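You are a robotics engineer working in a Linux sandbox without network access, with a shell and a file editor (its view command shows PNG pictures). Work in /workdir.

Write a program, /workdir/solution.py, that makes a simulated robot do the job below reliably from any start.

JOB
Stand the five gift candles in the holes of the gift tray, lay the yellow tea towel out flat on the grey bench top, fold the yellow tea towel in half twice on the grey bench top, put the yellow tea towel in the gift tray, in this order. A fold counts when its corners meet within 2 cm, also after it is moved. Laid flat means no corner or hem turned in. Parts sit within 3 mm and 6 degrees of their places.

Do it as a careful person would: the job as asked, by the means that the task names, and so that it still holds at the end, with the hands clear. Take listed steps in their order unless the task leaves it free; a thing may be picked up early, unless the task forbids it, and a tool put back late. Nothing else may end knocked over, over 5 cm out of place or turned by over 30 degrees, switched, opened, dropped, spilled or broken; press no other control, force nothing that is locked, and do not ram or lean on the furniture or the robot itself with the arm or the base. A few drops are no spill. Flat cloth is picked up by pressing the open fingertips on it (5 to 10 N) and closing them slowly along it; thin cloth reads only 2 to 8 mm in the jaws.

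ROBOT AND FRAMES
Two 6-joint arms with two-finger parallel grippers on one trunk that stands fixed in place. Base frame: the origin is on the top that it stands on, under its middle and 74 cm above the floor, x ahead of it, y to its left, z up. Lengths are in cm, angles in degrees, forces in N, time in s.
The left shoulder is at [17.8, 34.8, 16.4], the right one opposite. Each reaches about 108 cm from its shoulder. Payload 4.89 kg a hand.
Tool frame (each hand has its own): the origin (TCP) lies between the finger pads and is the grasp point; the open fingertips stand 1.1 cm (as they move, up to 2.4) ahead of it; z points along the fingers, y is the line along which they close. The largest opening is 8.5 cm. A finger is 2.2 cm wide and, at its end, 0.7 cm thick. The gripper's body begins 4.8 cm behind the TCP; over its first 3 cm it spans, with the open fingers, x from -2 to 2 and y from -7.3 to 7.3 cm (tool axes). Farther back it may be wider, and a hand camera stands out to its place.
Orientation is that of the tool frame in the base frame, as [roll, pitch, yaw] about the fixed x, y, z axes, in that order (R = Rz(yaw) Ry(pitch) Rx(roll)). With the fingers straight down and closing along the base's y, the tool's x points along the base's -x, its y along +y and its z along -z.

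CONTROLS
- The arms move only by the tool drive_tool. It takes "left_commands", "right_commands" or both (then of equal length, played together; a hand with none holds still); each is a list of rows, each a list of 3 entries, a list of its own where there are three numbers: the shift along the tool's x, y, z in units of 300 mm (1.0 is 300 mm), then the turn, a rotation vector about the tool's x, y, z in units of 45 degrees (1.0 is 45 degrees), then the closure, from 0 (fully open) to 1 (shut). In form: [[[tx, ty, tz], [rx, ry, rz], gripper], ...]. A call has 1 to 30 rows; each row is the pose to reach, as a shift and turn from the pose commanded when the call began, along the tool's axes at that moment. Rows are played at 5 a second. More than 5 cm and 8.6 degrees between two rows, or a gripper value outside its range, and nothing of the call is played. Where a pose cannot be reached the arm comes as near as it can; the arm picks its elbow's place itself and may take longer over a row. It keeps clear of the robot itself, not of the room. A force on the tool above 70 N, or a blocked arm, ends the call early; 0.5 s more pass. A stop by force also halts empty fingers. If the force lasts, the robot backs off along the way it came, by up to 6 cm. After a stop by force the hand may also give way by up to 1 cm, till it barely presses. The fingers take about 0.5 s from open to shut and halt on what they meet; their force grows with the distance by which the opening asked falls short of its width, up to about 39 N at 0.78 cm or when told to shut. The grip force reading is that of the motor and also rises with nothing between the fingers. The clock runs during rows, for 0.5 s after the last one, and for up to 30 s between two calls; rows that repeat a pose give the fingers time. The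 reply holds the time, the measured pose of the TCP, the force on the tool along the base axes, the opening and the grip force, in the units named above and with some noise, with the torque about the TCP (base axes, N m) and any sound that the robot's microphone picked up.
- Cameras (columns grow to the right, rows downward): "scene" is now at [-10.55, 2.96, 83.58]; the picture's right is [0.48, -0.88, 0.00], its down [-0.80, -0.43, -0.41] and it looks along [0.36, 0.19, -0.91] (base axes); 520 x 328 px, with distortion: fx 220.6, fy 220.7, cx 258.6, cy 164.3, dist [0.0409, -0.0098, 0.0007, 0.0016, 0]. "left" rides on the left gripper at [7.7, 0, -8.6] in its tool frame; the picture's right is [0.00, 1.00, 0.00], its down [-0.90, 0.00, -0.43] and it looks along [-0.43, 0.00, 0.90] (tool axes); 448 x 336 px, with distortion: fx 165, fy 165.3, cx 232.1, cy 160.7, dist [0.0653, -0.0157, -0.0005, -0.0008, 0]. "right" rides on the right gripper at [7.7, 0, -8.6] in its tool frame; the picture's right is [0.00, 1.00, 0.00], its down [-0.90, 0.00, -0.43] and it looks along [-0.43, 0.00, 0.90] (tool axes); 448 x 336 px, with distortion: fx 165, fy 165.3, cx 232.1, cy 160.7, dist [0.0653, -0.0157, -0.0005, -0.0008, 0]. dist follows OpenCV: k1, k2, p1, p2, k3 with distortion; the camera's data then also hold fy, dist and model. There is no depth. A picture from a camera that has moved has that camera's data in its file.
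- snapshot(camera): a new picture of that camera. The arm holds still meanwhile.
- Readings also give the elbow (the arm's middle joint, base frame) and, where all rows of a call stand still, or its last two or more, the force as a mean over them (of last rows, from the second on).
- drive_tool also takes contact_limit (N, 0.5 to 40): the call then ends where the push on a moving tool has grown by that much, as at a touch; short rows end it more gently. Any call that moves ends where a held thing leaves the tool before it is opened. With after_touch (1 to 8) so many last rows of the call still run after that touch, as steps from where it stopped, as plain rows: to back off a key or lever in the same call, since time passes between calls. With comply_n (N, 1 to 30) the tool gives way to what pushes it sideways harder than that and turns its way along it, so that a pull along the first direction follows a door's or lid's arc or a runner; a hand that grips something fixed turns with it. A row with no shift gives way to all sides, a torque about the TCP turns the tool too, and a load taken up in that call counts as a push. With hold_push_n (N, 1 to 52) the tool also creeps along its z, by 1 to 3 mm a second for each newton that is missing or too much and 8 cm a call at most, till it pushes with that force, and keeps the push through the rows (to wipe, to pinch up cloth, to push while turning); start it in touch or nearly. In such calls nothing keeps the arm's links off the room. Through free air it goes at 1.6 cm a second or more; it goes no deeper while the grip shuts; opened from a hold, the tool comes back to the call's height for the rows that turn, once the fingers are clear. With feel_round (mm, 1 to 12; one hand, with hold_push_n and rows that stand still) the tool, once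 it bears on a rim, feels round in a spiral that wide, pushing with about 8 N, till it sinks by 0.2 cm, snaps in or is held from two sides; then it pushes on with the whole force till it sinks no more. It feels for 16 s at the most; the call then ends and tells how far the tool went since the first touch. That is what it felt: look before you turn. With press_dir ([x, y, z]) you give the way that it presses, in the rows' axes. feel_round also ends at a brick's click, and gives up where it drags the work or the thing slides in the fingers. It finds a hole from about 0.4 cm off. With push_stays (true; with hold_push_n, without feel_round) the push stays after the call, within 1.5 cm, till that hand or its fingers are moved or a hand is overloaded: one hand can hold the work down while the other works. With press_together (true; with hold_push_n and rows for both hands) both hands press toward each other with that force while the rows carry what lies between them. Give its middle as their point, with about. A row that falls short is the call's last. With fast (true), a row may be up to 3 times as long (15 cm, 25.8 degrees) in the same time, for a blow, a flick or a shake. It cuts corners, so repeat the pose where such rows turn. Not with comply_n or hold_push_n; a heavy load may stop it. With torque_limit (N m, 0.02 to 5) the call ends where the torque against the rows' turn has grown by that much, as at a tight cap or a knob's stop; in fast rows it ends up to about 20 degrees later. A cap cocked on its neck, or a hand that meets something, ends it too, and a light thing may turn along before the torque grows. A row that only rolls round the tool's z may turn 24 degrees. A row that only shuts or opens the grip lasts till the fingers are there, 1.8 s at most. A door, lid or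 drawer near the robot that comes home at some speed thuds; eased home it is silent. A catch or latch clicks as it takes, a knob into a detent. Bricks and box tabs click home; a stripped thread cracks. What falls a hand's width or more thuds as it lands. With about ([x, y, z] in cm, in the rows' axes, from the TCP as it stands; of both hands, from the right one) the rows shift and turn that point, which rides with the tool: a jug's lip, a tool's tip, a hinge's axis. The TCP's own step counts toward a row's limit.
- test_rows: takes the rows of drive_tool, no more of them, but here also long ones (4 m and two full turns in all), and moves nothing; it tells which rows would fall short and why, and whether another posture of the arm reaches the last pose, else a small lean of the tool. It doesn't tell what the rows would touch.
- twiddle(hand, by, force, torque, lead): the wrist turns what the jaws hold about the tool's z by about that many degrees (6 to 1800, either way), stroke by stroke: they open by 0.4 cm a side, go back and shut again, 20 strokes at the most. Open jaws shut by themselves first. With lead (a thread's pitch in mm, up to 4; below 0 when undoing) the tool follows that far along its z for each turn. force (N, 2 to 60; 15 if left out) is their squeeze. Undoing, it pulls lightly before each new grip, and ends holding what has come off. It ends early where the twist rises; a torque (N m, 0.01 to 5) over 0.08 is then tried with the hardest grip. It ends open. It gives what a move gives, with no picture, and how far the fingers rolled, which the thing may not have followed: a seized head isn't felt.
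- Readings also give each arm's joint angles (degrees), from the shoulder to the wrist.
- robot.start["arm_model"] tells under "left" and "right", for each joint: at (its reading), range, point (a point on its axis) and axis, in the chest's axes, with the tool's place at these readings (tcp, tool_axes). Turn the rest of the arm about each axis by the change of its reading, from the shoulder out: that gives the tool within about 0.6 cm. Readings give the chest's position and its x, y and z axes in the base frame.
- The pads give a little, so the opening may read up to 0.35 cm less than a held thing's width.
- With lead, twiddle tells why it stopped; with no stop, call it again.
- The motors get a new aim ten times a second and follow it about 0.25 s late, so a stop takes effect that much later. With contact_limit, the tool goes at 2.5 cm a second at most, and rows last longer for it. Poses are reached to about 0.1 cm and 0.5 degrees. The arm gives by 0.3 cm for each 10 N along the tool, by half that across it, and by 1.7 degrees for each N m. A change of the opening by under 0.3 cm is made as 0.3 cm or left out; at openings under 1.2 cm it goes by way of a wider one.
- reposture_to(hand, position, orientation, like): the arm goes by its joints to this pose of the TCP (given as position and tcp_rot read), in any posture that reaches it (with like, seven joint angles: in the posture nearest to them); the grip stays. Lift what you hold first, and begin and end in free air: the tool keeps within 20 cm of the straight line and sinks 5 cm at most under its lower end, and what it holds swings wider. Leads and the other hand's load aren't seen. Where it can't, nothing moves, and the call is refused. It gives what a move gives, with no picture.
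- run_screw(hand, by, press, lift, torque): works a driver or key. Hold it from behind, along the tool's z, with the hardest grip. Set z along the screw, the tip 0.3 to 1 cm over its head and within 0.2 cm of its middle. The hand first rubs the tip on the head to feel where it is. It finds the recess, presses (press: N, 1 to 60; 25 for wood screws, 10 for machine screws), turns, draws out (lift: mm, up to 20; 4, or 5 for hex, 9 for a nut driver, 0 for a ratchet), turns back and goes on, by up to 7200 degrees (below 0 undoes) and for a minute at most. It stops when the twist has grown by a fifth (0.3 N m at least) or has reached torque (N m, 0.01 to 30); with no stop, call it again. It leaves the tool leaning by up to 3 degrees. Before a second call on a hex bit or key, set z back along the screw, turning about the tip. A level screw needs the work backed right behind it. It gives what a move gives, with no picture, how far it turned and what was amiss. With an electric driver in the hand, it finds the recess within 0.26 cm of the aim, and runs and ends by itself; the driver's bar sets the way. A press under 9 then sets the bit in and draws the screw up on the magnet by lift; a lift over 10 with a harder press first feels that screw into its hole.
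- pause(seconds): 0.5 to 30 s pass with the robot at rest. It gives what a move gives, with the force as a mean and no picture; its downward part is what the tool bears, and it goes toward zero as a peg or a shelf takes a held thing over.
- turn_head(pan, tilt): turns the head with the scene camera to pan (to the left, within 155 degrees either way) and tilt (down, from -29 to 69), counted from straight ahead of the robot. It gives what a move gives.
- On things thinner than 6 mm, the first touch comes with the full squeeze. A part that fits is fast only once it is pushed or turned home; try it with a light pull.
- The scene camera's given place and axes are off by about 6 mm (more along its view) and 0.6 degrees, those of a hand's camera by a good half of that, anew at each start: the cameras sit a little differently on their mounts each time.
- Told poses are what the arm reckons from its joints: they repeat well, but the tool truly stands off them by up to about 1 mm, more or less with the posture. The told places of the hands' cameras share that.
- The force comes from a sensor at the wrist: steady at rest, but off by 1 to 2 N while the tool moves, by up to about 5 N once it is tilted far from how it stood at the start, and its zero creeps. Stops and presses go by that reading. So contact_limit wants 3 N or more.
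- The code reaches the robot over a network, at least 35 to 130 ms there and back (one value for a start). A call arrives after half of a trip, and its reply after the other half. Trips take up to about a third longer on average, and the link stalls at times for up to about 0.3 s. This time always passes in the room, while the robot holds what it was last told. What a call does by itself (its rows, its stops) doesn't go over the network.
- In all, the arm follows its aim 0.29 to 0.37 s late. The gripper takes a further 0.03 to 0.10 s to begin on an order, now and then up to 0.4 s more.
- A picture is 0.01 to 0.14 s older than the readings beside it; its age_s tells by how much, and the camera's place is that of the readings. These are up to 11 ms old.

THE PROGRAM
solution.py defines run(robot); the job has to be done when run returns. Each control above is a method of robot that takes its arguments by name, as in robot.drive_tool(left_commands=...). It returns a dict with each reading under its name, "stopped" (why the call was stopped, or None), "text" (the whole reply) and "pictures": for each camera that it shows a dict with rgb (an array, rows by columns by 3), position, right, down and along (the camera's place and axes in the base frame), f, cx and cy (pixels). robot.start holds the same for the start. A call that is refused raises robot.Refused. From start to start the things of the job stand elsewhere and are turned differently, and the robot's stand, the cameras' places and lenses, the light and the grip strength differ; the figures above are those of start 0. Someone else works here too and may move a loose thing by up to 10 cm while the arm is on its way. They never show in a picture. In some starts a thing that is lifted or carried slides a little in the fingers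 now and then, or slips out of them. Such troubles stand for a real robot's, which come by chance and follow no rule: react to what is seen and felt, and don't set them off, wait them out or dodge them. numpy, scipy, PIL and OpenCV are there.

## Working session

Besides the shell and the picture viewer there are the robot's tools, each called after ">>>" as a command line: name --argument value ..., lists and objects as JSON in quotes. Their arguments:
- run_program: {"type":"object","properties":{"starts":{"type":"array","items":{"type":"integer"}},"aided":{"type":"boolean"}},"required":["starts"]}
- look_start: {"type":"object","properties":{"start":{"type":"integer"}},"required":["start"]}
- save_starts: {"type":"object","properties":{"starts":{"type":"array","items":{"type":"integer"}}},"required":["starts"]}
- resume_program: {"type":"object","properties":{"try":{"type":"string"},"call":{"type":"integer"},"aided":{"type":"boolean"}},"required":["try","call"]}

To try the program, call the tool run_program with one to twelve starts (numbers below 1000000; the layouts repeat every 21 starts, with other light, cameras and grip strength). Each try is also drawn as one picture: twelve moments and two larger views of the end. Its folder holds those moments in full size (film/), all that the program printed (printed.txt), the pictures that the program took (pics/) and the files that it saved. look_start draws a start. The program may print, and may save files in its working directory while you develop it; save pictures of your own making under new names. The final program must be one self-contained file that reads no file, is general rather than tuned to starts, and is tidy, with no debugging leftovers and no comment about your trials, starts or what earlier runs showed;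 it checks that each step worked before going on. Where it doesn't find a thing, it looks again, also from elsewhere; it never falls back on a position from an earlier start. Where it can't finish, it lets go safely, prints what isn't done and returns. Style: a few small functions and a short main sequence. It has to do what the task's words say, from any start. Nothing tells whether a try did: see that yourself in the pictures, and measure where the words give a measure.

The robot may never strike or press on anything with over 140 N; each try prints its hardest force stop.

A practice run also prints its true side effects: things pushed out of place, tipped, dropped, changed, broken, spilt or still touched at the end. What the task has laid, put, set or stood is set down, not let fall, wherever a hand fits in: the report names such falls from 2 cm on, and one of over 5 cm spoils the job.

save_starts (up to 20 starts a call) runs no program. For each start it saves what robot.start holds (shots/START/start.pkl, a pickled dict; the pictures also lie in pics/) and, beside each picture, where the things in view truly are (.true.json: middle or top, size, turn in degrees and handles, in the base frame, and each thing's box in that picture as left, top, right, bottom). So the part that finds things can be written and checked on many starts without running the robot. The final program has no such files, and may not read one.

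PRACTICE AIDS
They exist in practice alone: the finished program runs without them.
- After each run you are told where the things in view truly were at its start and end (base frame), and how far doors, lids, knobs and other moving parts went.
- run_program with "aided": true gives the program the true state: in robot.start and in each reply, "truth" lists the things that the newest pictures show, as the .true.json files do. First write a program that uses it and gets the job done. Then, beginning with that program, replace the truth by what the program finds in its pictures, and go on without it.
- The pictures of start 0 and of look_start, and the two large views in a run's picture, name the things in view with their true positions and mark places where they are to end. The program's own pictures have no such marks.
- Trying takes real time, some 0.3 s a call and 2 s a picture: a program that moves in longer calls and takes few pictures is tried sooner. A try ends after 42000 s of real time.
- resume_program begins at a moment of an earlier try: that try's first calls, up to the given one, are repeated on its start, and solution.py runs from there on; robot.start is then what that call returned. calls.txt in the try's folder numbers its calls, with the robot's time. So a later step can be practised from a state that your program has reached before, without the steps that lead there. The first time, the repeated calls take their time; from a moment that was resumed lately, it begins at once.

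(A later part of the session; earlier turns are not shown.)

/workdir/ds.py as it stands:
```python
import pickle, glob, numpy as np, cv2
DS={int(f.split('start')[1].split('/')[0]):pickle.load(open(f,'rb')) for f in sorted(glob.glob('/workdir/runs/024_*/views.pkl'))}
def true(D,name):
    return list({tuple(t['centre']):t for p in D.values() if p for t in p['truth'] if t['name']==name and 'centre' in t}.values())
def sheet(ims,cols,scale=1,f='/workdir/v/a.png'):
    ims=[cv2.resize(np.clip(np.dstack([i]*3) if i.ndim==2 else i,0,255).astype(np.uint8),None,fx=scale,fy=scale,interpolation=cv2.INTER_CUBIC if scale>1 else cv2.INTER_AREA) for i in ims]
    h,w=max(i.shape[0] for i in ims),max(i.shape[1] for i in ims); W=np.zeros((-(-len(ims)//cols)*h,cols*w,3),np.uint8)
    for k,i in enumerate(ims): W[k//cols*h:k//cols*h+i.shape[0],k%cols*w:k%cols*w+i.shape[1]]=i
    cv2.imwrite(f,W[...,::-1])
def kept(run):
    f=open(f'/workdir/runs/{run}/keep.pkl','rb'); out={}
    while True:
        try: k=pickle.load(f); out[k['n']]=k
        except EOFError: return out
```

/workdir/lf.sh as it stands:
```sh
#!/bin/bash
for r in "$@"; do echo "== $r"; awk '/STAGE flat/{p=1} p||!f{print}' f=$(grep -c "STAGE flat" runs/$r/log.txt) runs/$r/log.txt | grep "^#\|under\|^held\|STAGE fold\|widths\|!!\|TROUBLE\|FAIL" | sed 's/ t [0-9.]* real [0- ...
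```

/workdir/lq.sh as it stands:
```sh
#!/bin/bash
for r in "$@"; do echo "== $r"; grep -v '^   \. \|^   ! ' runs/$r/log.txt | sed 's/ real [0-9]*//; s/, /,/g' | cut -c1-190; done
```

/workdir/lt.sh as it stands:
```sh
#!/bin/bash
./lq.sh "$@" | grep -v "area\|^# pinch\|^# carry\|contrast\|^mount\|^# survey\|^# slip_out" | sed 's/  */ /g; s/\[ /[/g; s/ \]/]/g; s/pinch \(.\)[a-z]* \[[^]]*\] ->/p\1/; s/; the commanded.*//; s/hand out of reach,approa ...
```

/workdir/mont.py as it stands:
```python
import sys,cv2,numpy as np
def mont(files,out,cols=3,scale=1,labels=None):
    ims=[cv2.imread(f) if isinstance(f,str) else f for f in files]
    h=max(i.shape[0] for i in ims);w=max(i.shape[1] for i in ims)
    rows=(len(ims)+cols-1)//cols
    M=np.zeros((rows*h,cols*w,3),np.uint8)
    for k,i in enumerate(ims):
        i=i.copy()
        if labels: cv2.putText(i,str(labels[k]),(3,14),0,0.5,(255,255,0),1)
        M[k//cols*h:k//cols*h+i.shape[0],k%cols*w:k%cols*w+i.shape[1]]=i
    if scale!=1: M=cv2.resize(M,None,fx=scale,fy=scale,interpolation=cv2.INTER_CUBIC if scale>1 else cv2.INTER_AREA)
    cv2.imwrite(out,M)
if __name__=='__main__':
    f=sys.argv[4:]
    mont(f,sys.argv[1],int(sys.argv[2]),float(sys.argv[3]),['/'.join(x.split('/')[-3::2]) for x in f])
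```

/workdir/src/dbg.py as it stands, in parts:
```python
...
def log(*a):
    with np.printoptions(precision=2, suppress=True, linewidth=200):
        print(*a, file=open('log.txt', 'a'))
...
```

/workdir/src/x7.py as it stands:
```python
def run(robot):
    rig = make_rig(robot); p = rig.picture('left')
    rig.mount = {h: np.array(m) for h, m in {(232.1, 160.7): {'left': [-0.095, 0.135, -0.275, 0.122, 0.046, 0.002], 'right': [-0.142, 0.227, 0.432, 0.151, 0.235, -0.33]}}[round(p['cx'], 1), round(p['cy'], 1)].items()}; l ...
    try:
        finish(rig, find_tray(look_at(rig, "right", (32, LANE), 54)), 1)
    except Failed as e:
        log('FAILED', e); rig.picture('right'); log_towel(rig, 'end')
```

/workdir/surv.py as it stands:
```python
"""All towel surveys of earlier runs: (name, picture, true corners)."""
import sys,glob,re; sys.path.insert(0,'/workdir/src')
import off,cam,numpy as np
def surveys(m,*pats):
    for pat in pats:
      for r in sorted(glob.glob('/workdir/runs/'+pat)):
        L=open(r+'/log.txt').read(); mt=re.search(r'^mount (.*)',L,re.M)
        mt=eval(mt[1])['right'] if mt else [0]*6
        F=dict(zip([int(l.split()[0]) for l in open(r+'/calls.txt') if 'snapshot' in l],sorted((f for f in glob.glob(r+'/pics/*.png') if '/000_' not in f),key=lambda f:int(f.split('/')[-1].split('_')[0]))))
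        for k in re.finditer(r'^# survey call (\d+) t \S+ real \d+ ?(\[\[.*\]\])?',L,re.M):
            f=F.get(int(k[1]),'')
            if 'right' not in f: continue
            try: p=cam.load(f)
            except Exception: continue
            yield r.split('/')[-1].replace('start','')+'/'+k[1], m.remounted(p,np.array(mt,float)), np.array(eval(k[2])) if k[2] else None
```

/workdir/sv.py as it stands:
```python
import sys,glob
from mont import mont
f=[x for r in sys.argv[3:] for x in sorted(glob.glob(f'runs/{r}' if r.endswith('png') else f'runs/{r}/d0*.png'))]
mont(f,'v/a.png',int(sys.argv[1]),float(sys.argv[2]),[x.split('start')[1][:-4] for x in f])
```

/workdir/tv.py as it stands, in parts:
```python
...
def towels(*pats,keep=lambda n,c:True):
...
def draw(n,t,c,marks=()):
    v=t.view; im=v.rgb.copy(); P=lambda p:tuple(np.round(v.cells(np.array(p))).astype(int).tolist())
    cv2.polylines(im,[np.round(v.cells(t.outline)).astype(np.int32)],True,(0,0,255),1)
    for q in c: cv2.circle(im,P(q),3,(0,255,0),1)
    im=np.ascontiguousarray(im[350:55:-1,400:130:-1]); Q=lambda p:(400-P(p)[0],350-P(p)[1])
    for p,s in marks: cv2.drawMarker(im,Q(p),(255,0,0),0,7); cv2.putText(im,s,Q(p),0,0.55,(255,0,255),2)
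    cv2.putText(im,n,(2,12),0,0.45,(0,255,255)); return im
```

```bash
cd /workdir; ls runs | tail -3; ./lf.sh $(ls runs | tail -2)
```

```text
037_start7
038_start13
039_start48
== 038_start13
survey 58 54.9,-33.3,0.2 | 54.9,0.6,0.1 | 6.0,1.5,0.1 | 5.6,-32.6,1.1 ^1.1
survey 66 57.6,-33.2,-0.4 | 57.6,0.5,-0.6 | 8.6,1.5,0.1 | 8.1,-32.4,1.1 ^1.1
widths [0.19,0.26]
held 2.24
carry 72 41.1,-33.2,45.4 | 41.3,0.4,45.6 | 48.7,1.6,0.2 | 49.4,-32.4,0.1 ^45.6
under [48.78  1.4 ] [ 49.  -32.4]
carry 77 39.0,-33.0,12.2 | 39.0,0.9,12.4 | 48.7,1.6,0.3 | 49.0,-32.4,0.1 ^12.5
under [48.6  1.4] [ 48.4 -32. ]
carry 81 48.2,-32.7,2.8 | 48.6,1.3,3.0 | 48.8,1.6,0.2 | 49.0,-32.4,0.1 ^3.0
under [44.81  1.  ] [ 48.  -32.2]
slip_out 85 48.2,-32.5,2.8 | 48.4,1.1,2.8 | 48.9,1.5,0.6 | 49.0,-32.5,0.1 ^3.0
slip_out 87 49.0,-32.7,0.4 | 49.2,1.4,0.2 | 48.9,1.5,0.1 | 49.0,-32.7,0.1 ^1.3
slip_out 89 49.0,-32.7,0.4 | 49.2,1.4,0.2 | 48.9,1.5,0.1 | 49.0,-32.7,0.1 ^1.3
survey 92 49.0,-32.7,0.4 | 49.2,1.4,0.2 | 48.9,1.5,0.1 | 49.0,-32.7,0.1 ^1.3
STAGE fold 92 [0.3 0.3] 1.3 [37.2,-15.5,0.2]
survey 95 49.0,-32.7,0.4 | 49.2,1.4,0.2 | 48.9,1.5,0.1 | 49.0,-32.7,0.1 ^1.3
   !!  2 (left hand): the held thing left the tool; the commanded pose is now the measured one
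survey 105 20.8,-25.2,0.4 | 55.2,-24.6,0.2 | 55.3,-24.4,0.1 | 20.8,-25.1,0.1 ^1.3
survey 113 23.2,-24.7,0.4 | 57.5,-24.6,0.0 | 57.4,-24.4,-0.5 | 23.1,-24.6,0.1 ^1.3
widths [0.29,0.29]
held 2.26
carry 119 49.7,-25.6,0.1 | 43.6,-24.4,30.6 | 43.8,-24.3,30.4 | 49.9,-25.2,0.8 ^30.7
under [50.4 -1.6] [ 50. -25.]
carry 123 49.8,-25.5,0.1 | 40.2,-25.1,12.4 | 40.3,-25.0,12.2 | 49.9,-25.1,1.1 ^12.5
under [50.4 -1.4] [ 49.6 -24.8]
carry 127 49.8,-25.5,0.1 | 49.5,-25.0,3.1 | 49.4,-24.9,2.8 | 49.9,-25.1,1.2 ^3.1
under [50.2  1.2] [ 46.2 -25. ]
slip_out 131 49.8,-25.5,0.1 | 49.5,-24.8,3.1 | 49.5,-24.8,2.9 | 49.9,-25.1,1.1 ^3.4
slip_out 133 49.8,-25.5,0.1 | 50.2,-25.1,0.8 | 50.2,-25.1,0.6 | 50.1,-25.2,0.5 ^1.9
slip_out 135 49.8,-25.5,0.1 | 50.2,-25.1,0.8 | 50.2,-25.1,0.6 | 50.1,-25.2,0.5 ^1.9
survey 138 49.8,-25.5,0.1 | 50.2,-25.1,0.8 | 50.2,-25.1,0.6 | 50.1,-25.2,0.5 ^1.9
STAGE fold 138 [0.2 0.2 0.3 0.6 0.8 0.9] 1.9 [42.2,-13.3,0.4]
survey 141 49.8,-25.5,0.1 | 50.2,-25.1,0.8 | 50.2,-25.1,0.6 | 50.1,-25.2,0.5 ^1.9
   !!  2 (left hand): the held thing left the tool; the commanded pose is now the measured one
survey 150 57.0,-25.6,0.1 | 57.4,-25.1,0.9 | 57.3,-25.1,0.7 | 57.2,-25.2,0.6 ^1.9
widths [0.51,0.58]
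carry 156 34.0,-6.7,24.1 | 34.5,-6.3,25.3 | 34.6,-6.3,25.1 | 34.6,-6.4,24.9 ^25.3
carry 158 23.4,22.6,18.4 | 24.1,22.5,19.6 | 24.1,22.4,19.4 | 24.1,22.3,19.2 ^19.8
carry 160 23.8,8.0,2.5 | 24.2,8.6,4.2 | 24.2,8.6,4.1 | 24.2,8.5,3.8 ^4.3
slip_out 162 23.9,8.1,3.1 | 24.4,9.0,4.8 | 24.6,8.8,4.7 | 24.5,8.8,4.5 ^4.8
slip_out 164 23.5,6.9,0.6 | 24.4,7.9,3.7 | 24.6,7.7,3.7 | 24.5,7.6,3.5 ^3.9
slip_out 166 23.5,6.9,0.6 | 24.0,7.1,1.5 | 24.2,6.7,1.4 | 24.2,6.5,1.3 ^2.0
STAGE fold 169 [0.2 0.5 0.7 1.  1.1 1.1] 2.0 [35.6,15.1,0.8]
== 039_start48
survey 6 55.6,2.0,0.1 | 55.4,-32.0,0.1 | 6.2,-32.8,0.1 | 6.9,1.6,0.1 ^0.9
   !!  2 (right hand): the held thing left the tool; the commanded pose is now the measured one
survey 15 57.6,1.7,-0.6 | 57.4,-32.4,-0.3 | 8.2,-33.0,0.1 | 8.5,1.1,0.1 ^0.8
widths [0.23,0.23]
held 2.16
carry 21 41.3,1.6,45.6 | 41.3,-32.2,45.3 | 50.2,-32.6,0.1 | 48.3,1.5,0.3 ^45.6
under [48.2  1.4] [ 49.6 -32.8]
carry 26 38.5,0.9,12.2 | 39.9,-33.0,12.1 | 50.1,-32.7,0.2 | 48.3,1.5,0.3 ^12.2
under [48.2  1.2] [ 49.2 -32.6]
carry 30 48.3,1.3,3.0 | 49.0,-32.5,2.9 | 50.1,-32.7,0.2 | 48.3,1.5,0.3 ^3.0
under [46.67  1.8 ] [ 49.15 -32.6 ]
slip_out 34 48.3,1.2,2.6 | 48.9,-32.4,2.6 | 50.1,-32.7,0.1 | 48.3,1.5,0.3 ^3.0
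slip_out 36 49.0,1.4,0.1 | 49.6,-32.7,0.3 | 50.1,-32.7,0.1 | 48.3,1.5,0.1 ^1.3
slip_out 38 49.0,1.4,0.1 | 49.6,-32.7,0.3 | 50.1,-32.7,0.1 | 48.3,1.5,0.1 ^1.3
survey 41 49.0,1.4,0.1 | 49.6,-32.7,0.3 | 50.1,-32.7,0.1 | 48.3,1.5,0.1 ^1.3
STAGE fold 41 [0.5 0.7] 1.3 [37.5,-16.2,0.2]
survey 44 49.0,1.4,0.1 | 49.6,-32.7,0.3 | 50.1,-32.7,0.1 | 48.3,1.5,0.1 ^1.3
survey 53 55.5,-24.8,0.1 | 21.2,-24.7,0.3 | 21.1,-25.2,0.1 | 55.7,-24.1,0.1 ^1.3
survey 61 57.4,-24.9,-0.2 | 23.2,-24.2,0.3 | 23.1,-24.7,0.1 | 57.6,-24.2,-0.3 ^1.3
widths [0.33,0.33]
held 2.25
carry 67 43.7,-24.8,30.5 | 50.3,-25.0,0.1 | 50.6,-25.5,0.3 | 43.8,-24.1,30.6 ^30.6
under [51.  -0.8] [ 50.6 -25. ]
carry 71 40.7,-24.9,12.4 | 50.4,-25.0,0.1 | 50.7,-25.4,0.3 | 40.8,-24.2,12.4 ^12.4
under [51.18 -1.  ] [ 50.2 -24.8]
carry 75 50.0,-25.0,3.0 | 50.3,-25.1,0.1 | 50.6,-25.5,0.3 | 50.0,-24.3,2.9 ^3.0
under [46.2 -1. ] [ 46.2 -24.6]
slip_out 79 50.0,-24.8,3.1 | 50.3,-25.1,0.1 | 50.6,-25.5,0.3 | 50.0,-24.3,2.9 ^3.2
slip_out 81 50.6,-25.1,0.6 | 50.3,-25.1,0.1 | 50.6,-25.5,0.3 | 50.7,-24.6,0.4 ^1.9
slip_out 83 50.6,-25.1,0.6 | 50.3,-25.1,0.1 | 50.6,-25.5,0.3 | 50.7,-24.6,0.4 ^1.9
survey 86 50.6,-25.1,0.6 | 50.3,-25.1,0.1 | 50.6,-25.5,0.3 | 50.7,-24.6,0.4 ^1.9
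STAGE fold 86 [0.5 0.5 0.5 0.6 0.7 0.9] 1.9 [43.0,-12.9,0.4]
survey 89 50.6,-25.1,0.6 | 50.3,-25.1,0.1 | 50.6,-25.5,0.3 | 50.7,-24.6,0.4 ^1.9
   !!  2 (left hand): the held thing left the tool; the commanded pose is now the measured one
survey 98 57.4,-25.3,0.5 | 57.1,-25.2,0.0 | 57.4,-25.6,0.2 | 57.5,-24.7,0.4 ^1.8
widths [0.56,0.48]
carry 104 34.1,-6.1,24.8 | 34.0,-6.1,24.1 | 33.9,-6.5,24.6 | 34.5,-5.8,24.7 ^25.0
carry 106 25.2,22.8,19.3 | 25.0,22.8,18.6 | 24.8,22.7,19.1 | 25.8,22.8,19.2 ^19.5
carry 108 25.3,8.9,3.5 | 25.0,8.9,2.8 | 24.8,8.8,3.3 | 25.8,8.9,3.4 ^3.6
slip_out 110 25.5,9.0,4.2 | 25.2,8.9,3.2 | 25.1,8.7,3.8 | 26.1,9.0,4.0 ^4.2
slip_out 112 25.1,7.7,1.0 | 25.0,7.4,0.6 | 24.8,7.1,0.8 | 25.7,7.5,0.9 ^3.8
slip_out 114 25.1,7.7,1.0 | 25.0,7.4,0.6 | 24.8,7.1,0.8 | 25.7,7.5,0.9 ^2.2
STAGE fold 117 [0.4 0.5 0.6 0.7 0.8 1. ] 2.2 [36.9,15.4,0.8]
```

```bash
cd /workdir; ./lq.sh 038_start13 | head -42 | grep -v area; python3 - <<'E'
import glob
from mont import mont
f=sorted(glob.glob('runs/038_start13/pics/*right.png'),key=lambda f:int(f.split('/')[-1].split('_')[0]))
print(f[:8])
E
```

```text
== 038_start13
# begin call 1 t 338.1 [[56.3,-32.9,-16.0],[56.5,1.2,-15.8],[23.2,1.7,0.1],[23.2,-31.3,1.6]] 0.68 1.6
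[ 22.8  -32.1    2.5   18.79   6.84  45.  ]
# stroked call 5 t 345.7 [[56.2,-32.9,-16.0],[56.5,1.2,-15.8],[23.2,1.7,0.1],[22.6,-32.3,0.7]] 0.68 0.8
# pressed call 7 t 348.9 [[56.2,-32.9,-16.0],[56.4,1.2,-15.8],[23.2,1.7,0.1],[22.5,-32.3,0.0]] 0.68 0.8
# lifted call 9 t 350.3 [[56.2,-32.9,-16.0],[56.4,1.2,-15.8],[23.2,1.7,0.1],[22.7,-32.0,1.2]] 0.68 1.2
# later call 11 t 353.9 [[56.2,-32.9,-16.0],[56.4,1.2,-15.8],[23.2,1.7,0.1],[22.7,-32.0,1.2]] 0.68 1.2
mount {'left': [-0.095,0.135,-0.275,0.122,0.046,0.002],'right': [-0.142,0.227,0.432,0.151,0.235,-0.33]}
  contrast 0.78
  contrast 0.79
# survey call 6 t 361.2 [[56.2,-32.9,-16.0],[56.4,1.2,-15.8],[23.2,1.7,0.1],[22.7,-32.0,1.2]] 0.68 1.2
   !! stopped in row 3 (right hand): the held thing left the tool; the commanded pose is now the measured one
  contrast 0.79
# survey call 15 t 383.0 [[54.8,-33.1,0.2],[54.5,1.0,0.1],[6.2,1.1,0.1],[5.5,-32.3,1.2]] 0.99 1.2
misfit [-1.49 -0.89 -1.08 -0.89] [0.44 0.03 0.65 0.58] -0.9
spread 1616 lengthwise 1.1
  contrast 0.78
# survey call 18 t 386.4 [[54.8,-33.1,0.2],[54.5,1.0,0.1],[6.2,1.1,0.1],[5.5,-32.3,1.2]] 0.99 1.2
  contrast 0.79
# survey call 26 t 404.4 [[57.6,-33.1,-0.6],[57.5,1.0,-0.8],[8.9,1.5,0.1],[8.3,-32.2,1.2]] 1.0 1.2
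widths [0.19,0.26]
# carry call 33 t 425.8 [[22.8,-33.1,51.4],[22.0,0.8,51.4],[23.3,1.5,2.2],[23.1,-32.1,1.6]] 0.06 51.5
# carry call 37 t 439.0 [[70.1,-33.1,3.4],[70.4,0.9,3.6],[26.3,1.0,0.1],[23.2,-32.2,1.1]] 0.95 3.7
# slip_out call 39 t 440.5 [[50.0,-33.2,-16.4],[50.7,1.0,-16.6],[25.0,1.6,0.1],[24.5,-32.2,1.1]] 0.64 1.1
# slip_out call 41 t 442.1 [[54.2,-33.2,-17.6],[54.9,1.0,-17.6],[25.0,1.6,0.1],[24.5,-32.2,1.1]] 0.64 1.1
# slip_out call 43 t 444.0 [[55.9,-33.2,-17.8],[56.5,1.0,-17.6],[25.0,1.6,0.1],[24.5,-32.2,1.1]] 0.65 1.1
  contrast 0.79
# survey call 46 t 451.8 [[55.9,-33.2,-17.8],[56.5,1.0,-17.6],[25.0,1.6,0.1],[24.5,-32.2,1.1]] 0.65 1.1
  contrast 0.79
# survey call 55 t 473.8 [[54.9,-33.3,0.2],[54.9,0.6,0.1],[6.0,1.5,0.1],[5.6,-32.6,1.1]] 1.0 1.1
misfit [-1.1  -0.69 -0.9  -0.12] [0.57 0.28 0.57 0.55] -0.68
STAGE flat 55
  contrast 0.79
# survey call 58 t 477.2 [[54.9,-33.3,0.2],[54.9,0.6,0.1],[6.0,1.5,0.1],[5.6,-32.6,1.1]] 1.0 1.1
  contrast 0.79
['runs/038_start13/pics/181_right.png', 'runs/038_start13/pics/182_right.png', 'runs/038_start13/pics/184_right.png', 'runs/038_start13/pics/186_right.png', 'runs/038_start13/pics/189_right.png', 'runs/038_start13/pics/191_right.png', 'runs/038_start13/pics/193_right.png', 'runs/038_start13/pics/196_right.png']
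```

```bash
cd /workdir; python3 sv.py 4 1.3 '038_start13/d001*png' '038_start13/d005*png' '038_start13/d008*png' '037_start13/d013*png'; ls runs/037_start13/*.png | head -20 | tr '\n' ' '; grep "^mount" runs/037_start13/log.txt; grep area runs/038_start13/log.txt | head -12
```

```text
runs/037_start13/d000_survey.png runs/037_start13/d001_survey.png runs/037_start13/d002_pinch.png runs/037_start13/d003_survey.png runs/037_start13/d004_survey.png runs/037_start13/d005_survey.png runs/037_start13/d006_survey.png runs/037_start13/d007_survey.png runs/037_start13/d008_survey.png runs/037_start13/d009_survey.png runs/037_start13/d010_survey.png runs/037_start13/d011_survey.png runs/037_start13/d012_survey.png runs/037_start13/d013_survey.png runs/037_start13/d014_survey.png runs/037_start13/d015_survey.png runs/037_start13/d016_survey.png runs/037_start13/d017_survey.png runs/037_start13/d018_survey.png runs/037_start13/d019_survey.png mount {'left': [-0.041, -0.168, -0.227, -0.056, 0.208, 0.377], 'right': [-0.145, 0.088, -0.759, -0.055, -0.03, 0.498]}
  area 1116 [55.6   1.41] [ 56.2  -31.99] [22.99  1.39] [ 23.21 -32.39]
  area 1616 [54.18  0.83] [ 54.63 -32.39] [6.38 0.38] [  6.22 -33.03]
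  area 1617 [54.18  0.84] [ 54.64 -32.58] [6.57 0.38] [  6.22 -33.03]
  area 1632 [56.79  1.01] [ 57.41 -32.4 ] [8.99 0.99] [  8.6  -33.01]
  area 1052 [55.8  1.2] [ 56.2  -32.38] [25.   1.2] [ 25.  -32.4]
  area 1634 [54.6  0.6] [ 54.8 -32.8] [6.4 0.8] [  6.2  -33.38]
  area 1632 [54.6  0.6] [ 54.8 -32.8] [6.4 0.8] [  6.22 -33.2 ]
  area 1650 [57.18  0.6 ] [ 57.8 -32.6] [8.8 1. ] [  8.36 -34.04]
  area 824 [49.2  1.4] [ 49.2 -32.4] [25.   1.6] [ 25.  -32.4]
  area 827 [49.2   1.38] [ 49.2 -32.4] [25.   1.6] [ 24.8  -32.58]
  area 820 [54.76 -0.55] [ 55.28 -24.32] [20.69 -1.25] [ 21.3  -25.28]
  area 823 [57.38 -0.57] [ 57.64 -24.36] [23.37 -0.61] [ 23.61 -24.63]
```

View /workdir/v/a.png

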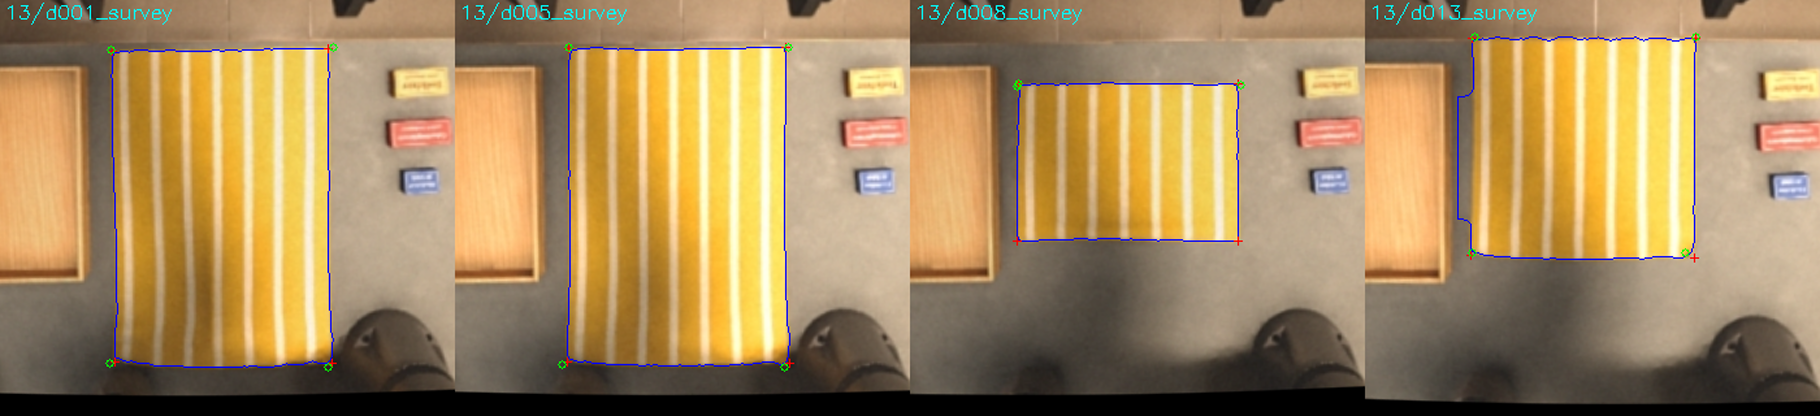

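```bash
cd /workdir; grep "^mount" runs/037*/log.txt runs/039*/log.txt | cut -c6-; grep -o "([0-9.]*, [0-9.]*):" src/x7.py | tr '\n' ' '; cat src/c_tray.py
```

```text
037_start13/log.txt:mount {'left': [-0.041, -0.168, -0.227, -0.056, 0.208, 0.377], 'right': [-0.145, 0.088, -0.759, -0.055, -0.03, 0.498]}
037_start31/log.txt:mount {'left': [0.027, -0.414, 0.215, 0.041, -0.151, 0.266], 'right': [0.234, 0.008, 0.731, -0.13, -0.195, -0.006]}
037_start43/log.txt:mount {'left': [-0.066, 0.037, -0.487, -0.037, 0.249, -0.067], 'right': [0.078, 0.248, 0.133, -0.15, -0.274, 0.03]}
037_start44/log.txt:mount {'left': [-0.069, -0.141, 0.112, -0.015, -0.036, -0.153], 'right': [0.042, 0.309, -0.156, -0.082, -0.208, -0.31]}
037_start46/log.txt:mount {'left': [0.032, 0.058, 0.203, 0.143, 0.196, 0.274], 'right': [-0.13, 0.128, 0.338, 0.241, 0.414, -0.105]}
037_start48/log.txt:mount {'left': [0.516, -0.071, 0.04, -0.068, -0.333, 0.211], 'right': [-0.398, -0.069, -0.433, -0.16, 0.432, 0.05]}
037_start50/log.txt:mount {'left': [0.487, -0.21, 0.243, 0.247, -0.08, 0.231], 'right': [0.25, 0.065, 0.311, 0.182, 0.412, -0.08]}
037_start7/log.txt:mount {'left': [-0.095, 0.135, -0.275, 0.122, 0.046, 0.002], 'right': [-0.142, 0.227, 0.432, 0.151, 0.235, -0.33]}
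039_start48/log.txt:mount {'left': [-0.095, 0.135, -0.275, 0.122, 0.046, 0.002], 'right': [-0.142, 0.227, 0.432, 0.151, 0.235, -0.33]}
(232.1, 160.7): 

# ---------------------------------------------------------------- seeing the tray

TRAY_HALF, TRAY_HEIGHT, TRAY_FLOOR = np.array([15.0, 16.0]), 3.0, 0.5
FLOOR_MIDDLE, FLOOR_HALF = np.array([-2.9, 0.0]), np.array([11.5, 15.4])
HOLE_RADIUS = 2.05
HOLES = np.array([[11.5, 6.2 * k, 2.0] for k in range(-2, 3)])    # rims, in the tray's own frame
RING = np.insert(heading(np.arange(0, 360, 10)).T, 2, 0, axis=1)


class Tray:
    def __init__(self, middle, yaw):
        self.middle, self.yaw = np.array(middle[:2], float), yaw
        self.axes = Rotation.from_euler("z", yaw, degrees=True).as_matrix()
        self.holes = self.points(HOLES)

    def points(self, local):
        return np.asarray(local, float) @ self.axes.T + np.r_[self.middle, 0]

    def box(self, middle=0.0, half=TRAY_HALF):
        """Points on the tray's bottom and top, or on a part of them."""
        return self.points(list(itertools.product(*np.linspace(middle - half, middle + half, 9).T, (0, TRAY_HEIGHT))))

    def is_at(self, other, within=2.0):
        return norm(self.box() - other.box(), axis=1).max() < within

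    def distance(self, points):
        """How far points are beside the tray."""
        return norm(np.maximum(abs((points[..., :2] - self.middle) @ self.axes[:2, :2]) - TRAY_HALF, 0), axis=-1)

    def clearance(self, points):
        """How far points are from the tray's floor, strip and walls."""
        local = (points[..., :2] - self.middle) @ self.axes[:2, :2]
        to_strip = np.maximum(FLOOR_MIDDLE[0] + FLOOR_HALF[0] - local[..., 0], points[..., 2] - HOLES[0, 2])
        to_walls = np.maximum((TRAY_HALF - 0.6 - abs(local)).min(-1), points[..., 2] - TRAY_HEIGHT)
        return np.maximum(np.minimum.reduce([points[..., 2] - TRAY_FLOOR, to_strip, to_walls]), self.distance(points))


def find_hole(picture, guess):
    """The middle of a hole's rim near the guess, and whether it is plain to see."""
    for step in (0.3, 0.08, 0.02):
        places = guess + step * np.array(list(itertools.product(range(-4, 5), range(-4, 5), [0])))
        inside, outside = (sample(picture["rgb"], project(picture, places[:, None] + (HOLE_RADIUS + more) * RING)) + 1
                           for more in (-0.2, 0.2))
        red = np.median(outside, axis=1, keepdims=True)
        unlike = np.minimum(norm(np.array([inside, outside]) - red, axis=-1) / norm(red, axis=-1), 0.4).mean(-1)
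        best = np.argmax(unlike[0] - unlike[1])
        guess = places[best]
    return guess, unlike[0, best] - unlike[1, best] > 0.05 and redness(red[best, 0]) > 0.25


def redness(rgb):
    return np.log(rgb + 6) @ [1, -2, 1]


def outline_contrast(picture, tray, band):
    """How much more like wood the picture is just inside the tray's outline than just outside it."""
    normals = np.repeat([[1, 0], [-1, 0], [0, 1], [0, -1]], 25, axis=0)
    edge = TRAY_HALF * (normals + normals[:, ::-1] * np.tile(np.linspace(-0.96, 0.96, 25), 4)[:, None])
    eye = (picture["position"][:2] - tray.middle) @ tray.axes[:2, :2]
    heights = TRAY_HEIGHT * (np.sum((eye - edge) * normals, 1) < 0)
    points = tray.points([np.c_[edge + more * normals, heights] for more in (-band, band)])
    inside, outside = np.log(sample(picture["rgb"], project(picture, points)) + 6) @ [2, 0, -1]
    return np.tanh(inside - outside).mean()


def find_tray(picture):
    """The tray: roughly from its red strip, then from its outline."""
    view = TopView(picture, HOLES[0, 2])
    red = (redness(view.rgb) > 0.4) & (view.rgb[..., 0] > 1.5 * view.rgb[..., 1]) & (abs(view.xy[..., 1] - 20) < 50)
    labels, count = ndimage.label(cv2.dilate(red.astype(np.uint8), disc(3 * view.SCALE)))
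    if not count:
        raise Failed("the tray is not in view")
    middle, size, angle = cv2.minAreaRect(view.xy[red & (labels == np.bincount(labels[red]).argmax())].astype(np.float32))
    yaws = angle + (90 if size[0] > size[1] else 0) + np.array([0, 180])
    trays = [Tray(middle - HOLES[0, 0] * heading(yaw), wrap(yaw)) for yaw in yaws]
    picture = dict(picture, rgb=picture["rgb"].astype(np.float32))
    for step in (1, 0.3, 0.1, 0.03):
        trays = [max((Tray(tray.middle + step * np.array(change[:2]), tray.yaw + 2 * step * change[2]) for tray in trays
                      for change in itertools.product(range(-3, 4), repeat=3)),
                     key=lambda tray: outline_contrast(picture, tray, max(step, 0.45)))]
    log("  contrast", round(outline_contrast(picture, trays[0], 1), 2))  # dbg
    if outline_contrast(picture, trays[0], 1) < 0.25:
        raise Failed("the tray is not in view")
    return trays[0]


def fit_holes(tray, pictures, free, mounts=0):
    """The tray, and the errors of so many hand cameras' mounts, that agree best with the free holes seen."""
    seen = [(picture, k, project(picture, place)) for picture in pictures for k in free
            for place, plain in [find_hole(picture, tray.holes[k])] if plain]

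    def unpack(change):
        return Tray(tray.middle + change[:2], tray.yaw + change[2]), dict(zip(HANDS, change[3:].reshape(-1, 6)))

    def misses(change):
        moved, mount = unpack(change)
        pixels = [project(remounted(picture, mount.get(picture["hand"], np.zeros(6))), moved.holes[k]) - pixel
                  for picture, k, pixel in seen]
        return np.concatenate([change[:3], change[3:] / 0.3, np.ravel(pixels) / 0.3])

    return unpack(optimize.least_squares(misses, np.zeros(3 + 6 * mounts), loss="cauchy", f_scale=2).x)


def locate_tray(rig):
    """The tray and the picture that shows it; looks from several places if need be."""
    for xy, height in (((31, 20), 44), ((38, 10), 55), ((26, 28), 55)):
        picture = look_at(rig, "left", xy, height)
        with contextlib.suppress(Failed):
            return find_tray(picture), picture
    raise Failed("the tray can't be found")


def calibrate(rig):
    """Finds how the hand cameras sit on their mounts, from views of the holes; gives the tray."""
    park(rig, "right")
    tray, overview = locate_tray(rig)
    pictures = [overview] + [look_at(rig, "left", tray.holes[2], 30, yaw) for yaw in (0, -70, 60)]
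    travel(rig, {"left": pose_at((45, 58), 25)})
    pictures += [look_at(rig, "right", tray.holes[2], height, yaw) for height, yaw in ((32, -80), (32, -10))]
    pictures.append(look_at(rig, "right", (32, 0), 54))
    tray, rig.mount = fit_holes(tray, pictures, range(len(HOLES)), mounts=2)
    return tray
```

```bash
cd /workdir; ./lt.sh 037_start31 | cut -c1-260; for s in 7 13 43 44 46 48 50; do ./lt.sh 037_start$s | grep "^==\|^spread" | sed 's/!! stopped in row [0-9]* ([a-z ]*): the held thing left the tool//g' | cut -c1-150; done; python3 - <<'E'
from tv import *
import re
L=open('runs/037_start31/log.txt').read()
calls=[]
last=None
for l in L.split('\n'):
    k=re.match(r'# survey call (\d+)',l)
    if k: last=k[1]
    if l.startswith('spread'): calls.append('037_31/'+last)
sheet([draw(n,t,c) for n,t,c,tr in towels('037_start31',keep=lambda n,c:n in calls)],7,0.95)
E
```

```text
== 037_start31 tray 30 [26.69 16.36] 11.6 [([26.8,16.3,1.5],12.0)] tray 39 [34.2 21.03] 0.1 [([34.1,21.0,1.5],0.0)]  !! stopped in row 2 (right hand): the held thing left the tool m[-34.04 -32.38 -5.94 -12.81] 
spread 483 lengthwise 5.9 hem 0.8 34 right 41 pl 0.32 pr 0.16 span 30.7  !! margin right -0.5 [13.83 -15.74 5.38 2.51 4.38 0.01]  !! margin right -0.1 [13.82 -15.77 3.54 0.2 -0.1 0.1] m[-3.66 0.08 -3.96 -0.71] 
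spread 1486 lengthwise 4.0 hem 3.25 31 left 7 pl 0.81 pr 0.28 span 29.0  !! margin right -1.1 [13.17 -17.92 5.51 13.82 3.28 0.08]  !! margin right -1.4 [13.23 -17.83 3.7 10. -0.12 -0.11] m[0.11 0.7 -3.5 -3.32] 
spread 1516 lengthwise 3.5 hem 1.7 32 left 0 pl 0.44 pr 0.16 span 31.5  !! margin right -0.6 [13.68 -17.83 5.47 13.79 3.29 -0.02]  !! margin right -0.7 [13.71 -17.8 3.6 10.3 -0.12 -0.11] m[-0.16 -0.13 -3.85 -3.67] 
spread 1518 lengthwise 3.8 hem 2.44 31 left 2 pl 0.48 pr 0.23 span 28.3 m[0.37 1.11 -3.48 -2.82] 
spread 1536 lengthwise 3.5 hem 1.65 32 left 1 pl 0.64 pr 0.07 pr 0.23 span 27.3  !! margin right -0.2 [14.09 -17.73 5.51 13.91 3.27 -0.1]  !! margin right -0.5 [14.08 -17.77 3.62 9.9 -0.17 0.18] m[-0.1 -1.3 -3.7 -3.27] 
spread 1525 lengthwise 3.7 hem 2.64 32 left 1 pl 0.53 pr 0.28 span 28.4 m[0.16 0.19 -3.52 -2.94] 
spread 1536 lengthwise 3.5 hem 1.54 32 left -1 pl 0.69 pr 0.28 span 27.5 m[0.32 -1.08 -3.49 -3.1] 
spread 1540 lengthwise 3.5 hem 1.87 33 left 1 pl 0.48 pr 0.23 span 28.5  !! margin right -1.1 [12.9 -17.65 5.45 13.78 3.18 0.]  !! margin right -1.3 [12.89 -17.59 3.73 10.4 -0.02 -0.1] m[0.14 0.38 -3.69 -3.15] 
spread 1527 lengthwise 3.7 hem 1.39 31 left -1 pl 0.6 pr 0.21 span 27.5  !! margin right -1.0 [13.2 -17.82 5.44 13.79 3.21 0.06]  !! margin right -1.3 [13.21 -17.8 3.73 10. 0.05 -0.29] m[-0.1 -0.1 -3.7 -3.32] 
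spread 1528 lengthwise 3.7 hem 2.72 32 left 2 pl 0.64 pr 0.28 span 29.1 m[0.33 0.95 -3.49 -2.94] 
spread 1540 lengthwise 3.5 hem 1.36 31 left 0 pl 0.64 pr 0.37 span 28.4  !! margin right -0.1 [13.5 -17.14 5.46 13.8 3.25 0.04]  !! margin right -0.2 [13.5 -17. 3.67 10.1 -0.02 -0.1] m[-0.08 -0.26 -3.69 -3.09] 
spread 1525 lengthwise 3.7 hem 1.52 31 right 0 pl 0.44 pr 0.21 span 28.1  !! margin right -0.2 [13.79 -17.41 5.5 13.8 3.22 -0.08]  !! margin right -0.3 [13.72 -17.4 3.64 10.2 0.22 0.12] m[0.29 0.69 -3.3 -3.46] 
spread 1533 lengthwise 3.3 hem 1.61 32 left -1 pl 0.64 pr 0.32 span 28.7  !! margin right -0.2 [13.88 -17.51 5.47 13.79 3.21 -0.03]  !! margin right -0.2 [13.95 -17.44 3.58 10.1 -0.1 -0.01] m[0.09 0.39 -3.78 -3.22] 
spread 1534 lengthwise 3.8 hem 3.19 31 left 5 pl 0.48 pr 0.0 pr 0.16 span 25.6 
FAILED the towel does not lie flat # end call 573 t 1342.1 [[24.0,-29.3,0.4],[17.0,-3.4,1.6],[54.8,-4.1,-8.5],[56.3,-32.0,-5.9]] 0.68 2.2 
== 037_start7 tray 30 [31.03 15.1] 129.0 [([30.9,15.0,1.5],129.0)] tray 39 [31.57 16.45] 120.6 [([31.5,16.3,1.5],120.0)] tray 48 [34.04 19.99] 89.9 [(
spread 480 crosswise 27.5 hem 0.92 34 right 47 pl 0.37 pr 0.27 span 30.3 m[-4.13 0.34 -0.42 0.22] 
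spread 1647 lengthwise 0.4   widths [0.2,0.2] m[-3.83 0.72 -0.45 0.48] 
spread 1636 lengthwise 0.5 widths [0.2,0.2] m[-3.89 0.51 -0.11 0.61] 
spread 1636 lengthwise 0.1   widths [0.2,0.2] m[-3.72 0.69 -0.09 0.59] 
spread 1640 lengthwise 0.1   widths [0.17,0.2] m[-0.1 0.51 -0.1 0.5] 
== 037_start13 tray 22 [33.13 18.18] 106.6 [([33.1,18.2,1.5],107.0)] tray 31 [36.16 19.93] 90.1 [([36.1,20.0,1.5],90.0)] m[-28.36 -20.23 -6.22 -24.51]
spread 451 lengthwise 6.2 hem 1.17 34 right 48 pl 0.29 pr 0.16 span 31.6  !! margin right -0.1 [13.66 -15.7 3.52 -0.1 0. -0.1] m[-3.71 0.37 -0.9 -0.27
spread 1640 lengthwise 0.9 widths [0.19,0.19] m[-3.29 0.11 -0.3 0.43] 
spread 1672 lengthwise 0.3 widths [0.19,0.19] m[-0.3 0.11 -0.3 0.49] 
== 037_start43 tray 30 [35.41 21.13] -85.8 [([35.3,21.2,1.5],-86.0)] tray 39 [37.04 19.9] -89.6 [([37.0,19.9,1.5],-90.0)] m[-24.14 -40.8 -7.13 -9.9] 
spread 440 crosswise 7.1 hem 0.89 27 left 52 pl 0.23 pr 0.35 span 25.8   m[0.07 -5.06 -0.64 -0.53] 
spread 1645 lengthwise 0.6 widths [0.2,0.2]  !! margin right -0.8 [13.02 -15.72 5.37 2.53 4.32 -0.04]  !! margin right -0.5 [13.01 -15.71 3.48 -0. -0.
== 037_start44   tray 39 [30.7 19.13] -104.9 [([30.7,19.1,1.5],-105.0)] tray 48 [33.95 20.1] -90.1 [([34.0,20.0,1.5],-90.0)] m[-27.51 -42.85 -12.95 -8
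spread 321 lengthwise 13.0 hem 0.1 24 left 24 pl 0.29 pr 0.24 span 27.1  !! margin right -1.1 [14.6 -16.8 5.35 2.46 4.38 0.]  !! margin right -0.7 [14
spread 1649 lengthwise 0.3 widths [0.2,0.2] m[-0.32 0.68 -0.1 0.29] 
== 037_start46 tray 30 [29.84 16.48] 107.5 [([29.8,16.3,1.5],108.0)] tray 39 [34. 19.97] 89.8 [([34.0,19.9,1.5],90.0)] m[-29.59 -33.76 -8.83 -9.99] 
spread 447 lengthwise 8.8 hem 0.81 31 right 55 pl 0.41 pr 0.24 span 29.7 m[-4.05 0.28 -1.02 -0.02] 
spread 1628 lengthwise 1.0 widths [0.24,0.2] m[-0.3 0.14 -0.48 0.29] 
== 037_start48 tray 30 [37.22 15.45] 94.9 [([37.3,15.5,1.5],95.0)] tray 39 [37.1 19.97] 90.1 [([37.1,20.0,1.5],90.0)] m[-26. -29.09 -19.39 -12.13] 
spread 393 crosswise 19.4 hem 1.42 29 left -96 pl 0.2 pr 0.4 span 24.0 m[-1.26 -3.93 -0.62 -6.91] 
spread 1502 lengthwise 0.6 widths [0.23,0.2] m[-0.31 -0.11 -0.29 0.12] 
== 037_start50 tray 30 [32.84 16.4] 13.4 [([32.8,16.5,1.5],13.0)] tray 36 [32.85 16.43] 13.3 [([32.8,16.5,1.5],13.0)] tray 45 [35.73 20.87] 0.0 [([35.
spread 384 lengthwise 7.1 hem 1.14 30 left 31 pl 0.44 pr 0.2 span 30.5 m[-3.61 0.53 -0.77 0.68] 
spread 1646 lengthwise 0.8 widths [0.2,0.23] m[-0.69 0.28 -0.49 0.33] 
```

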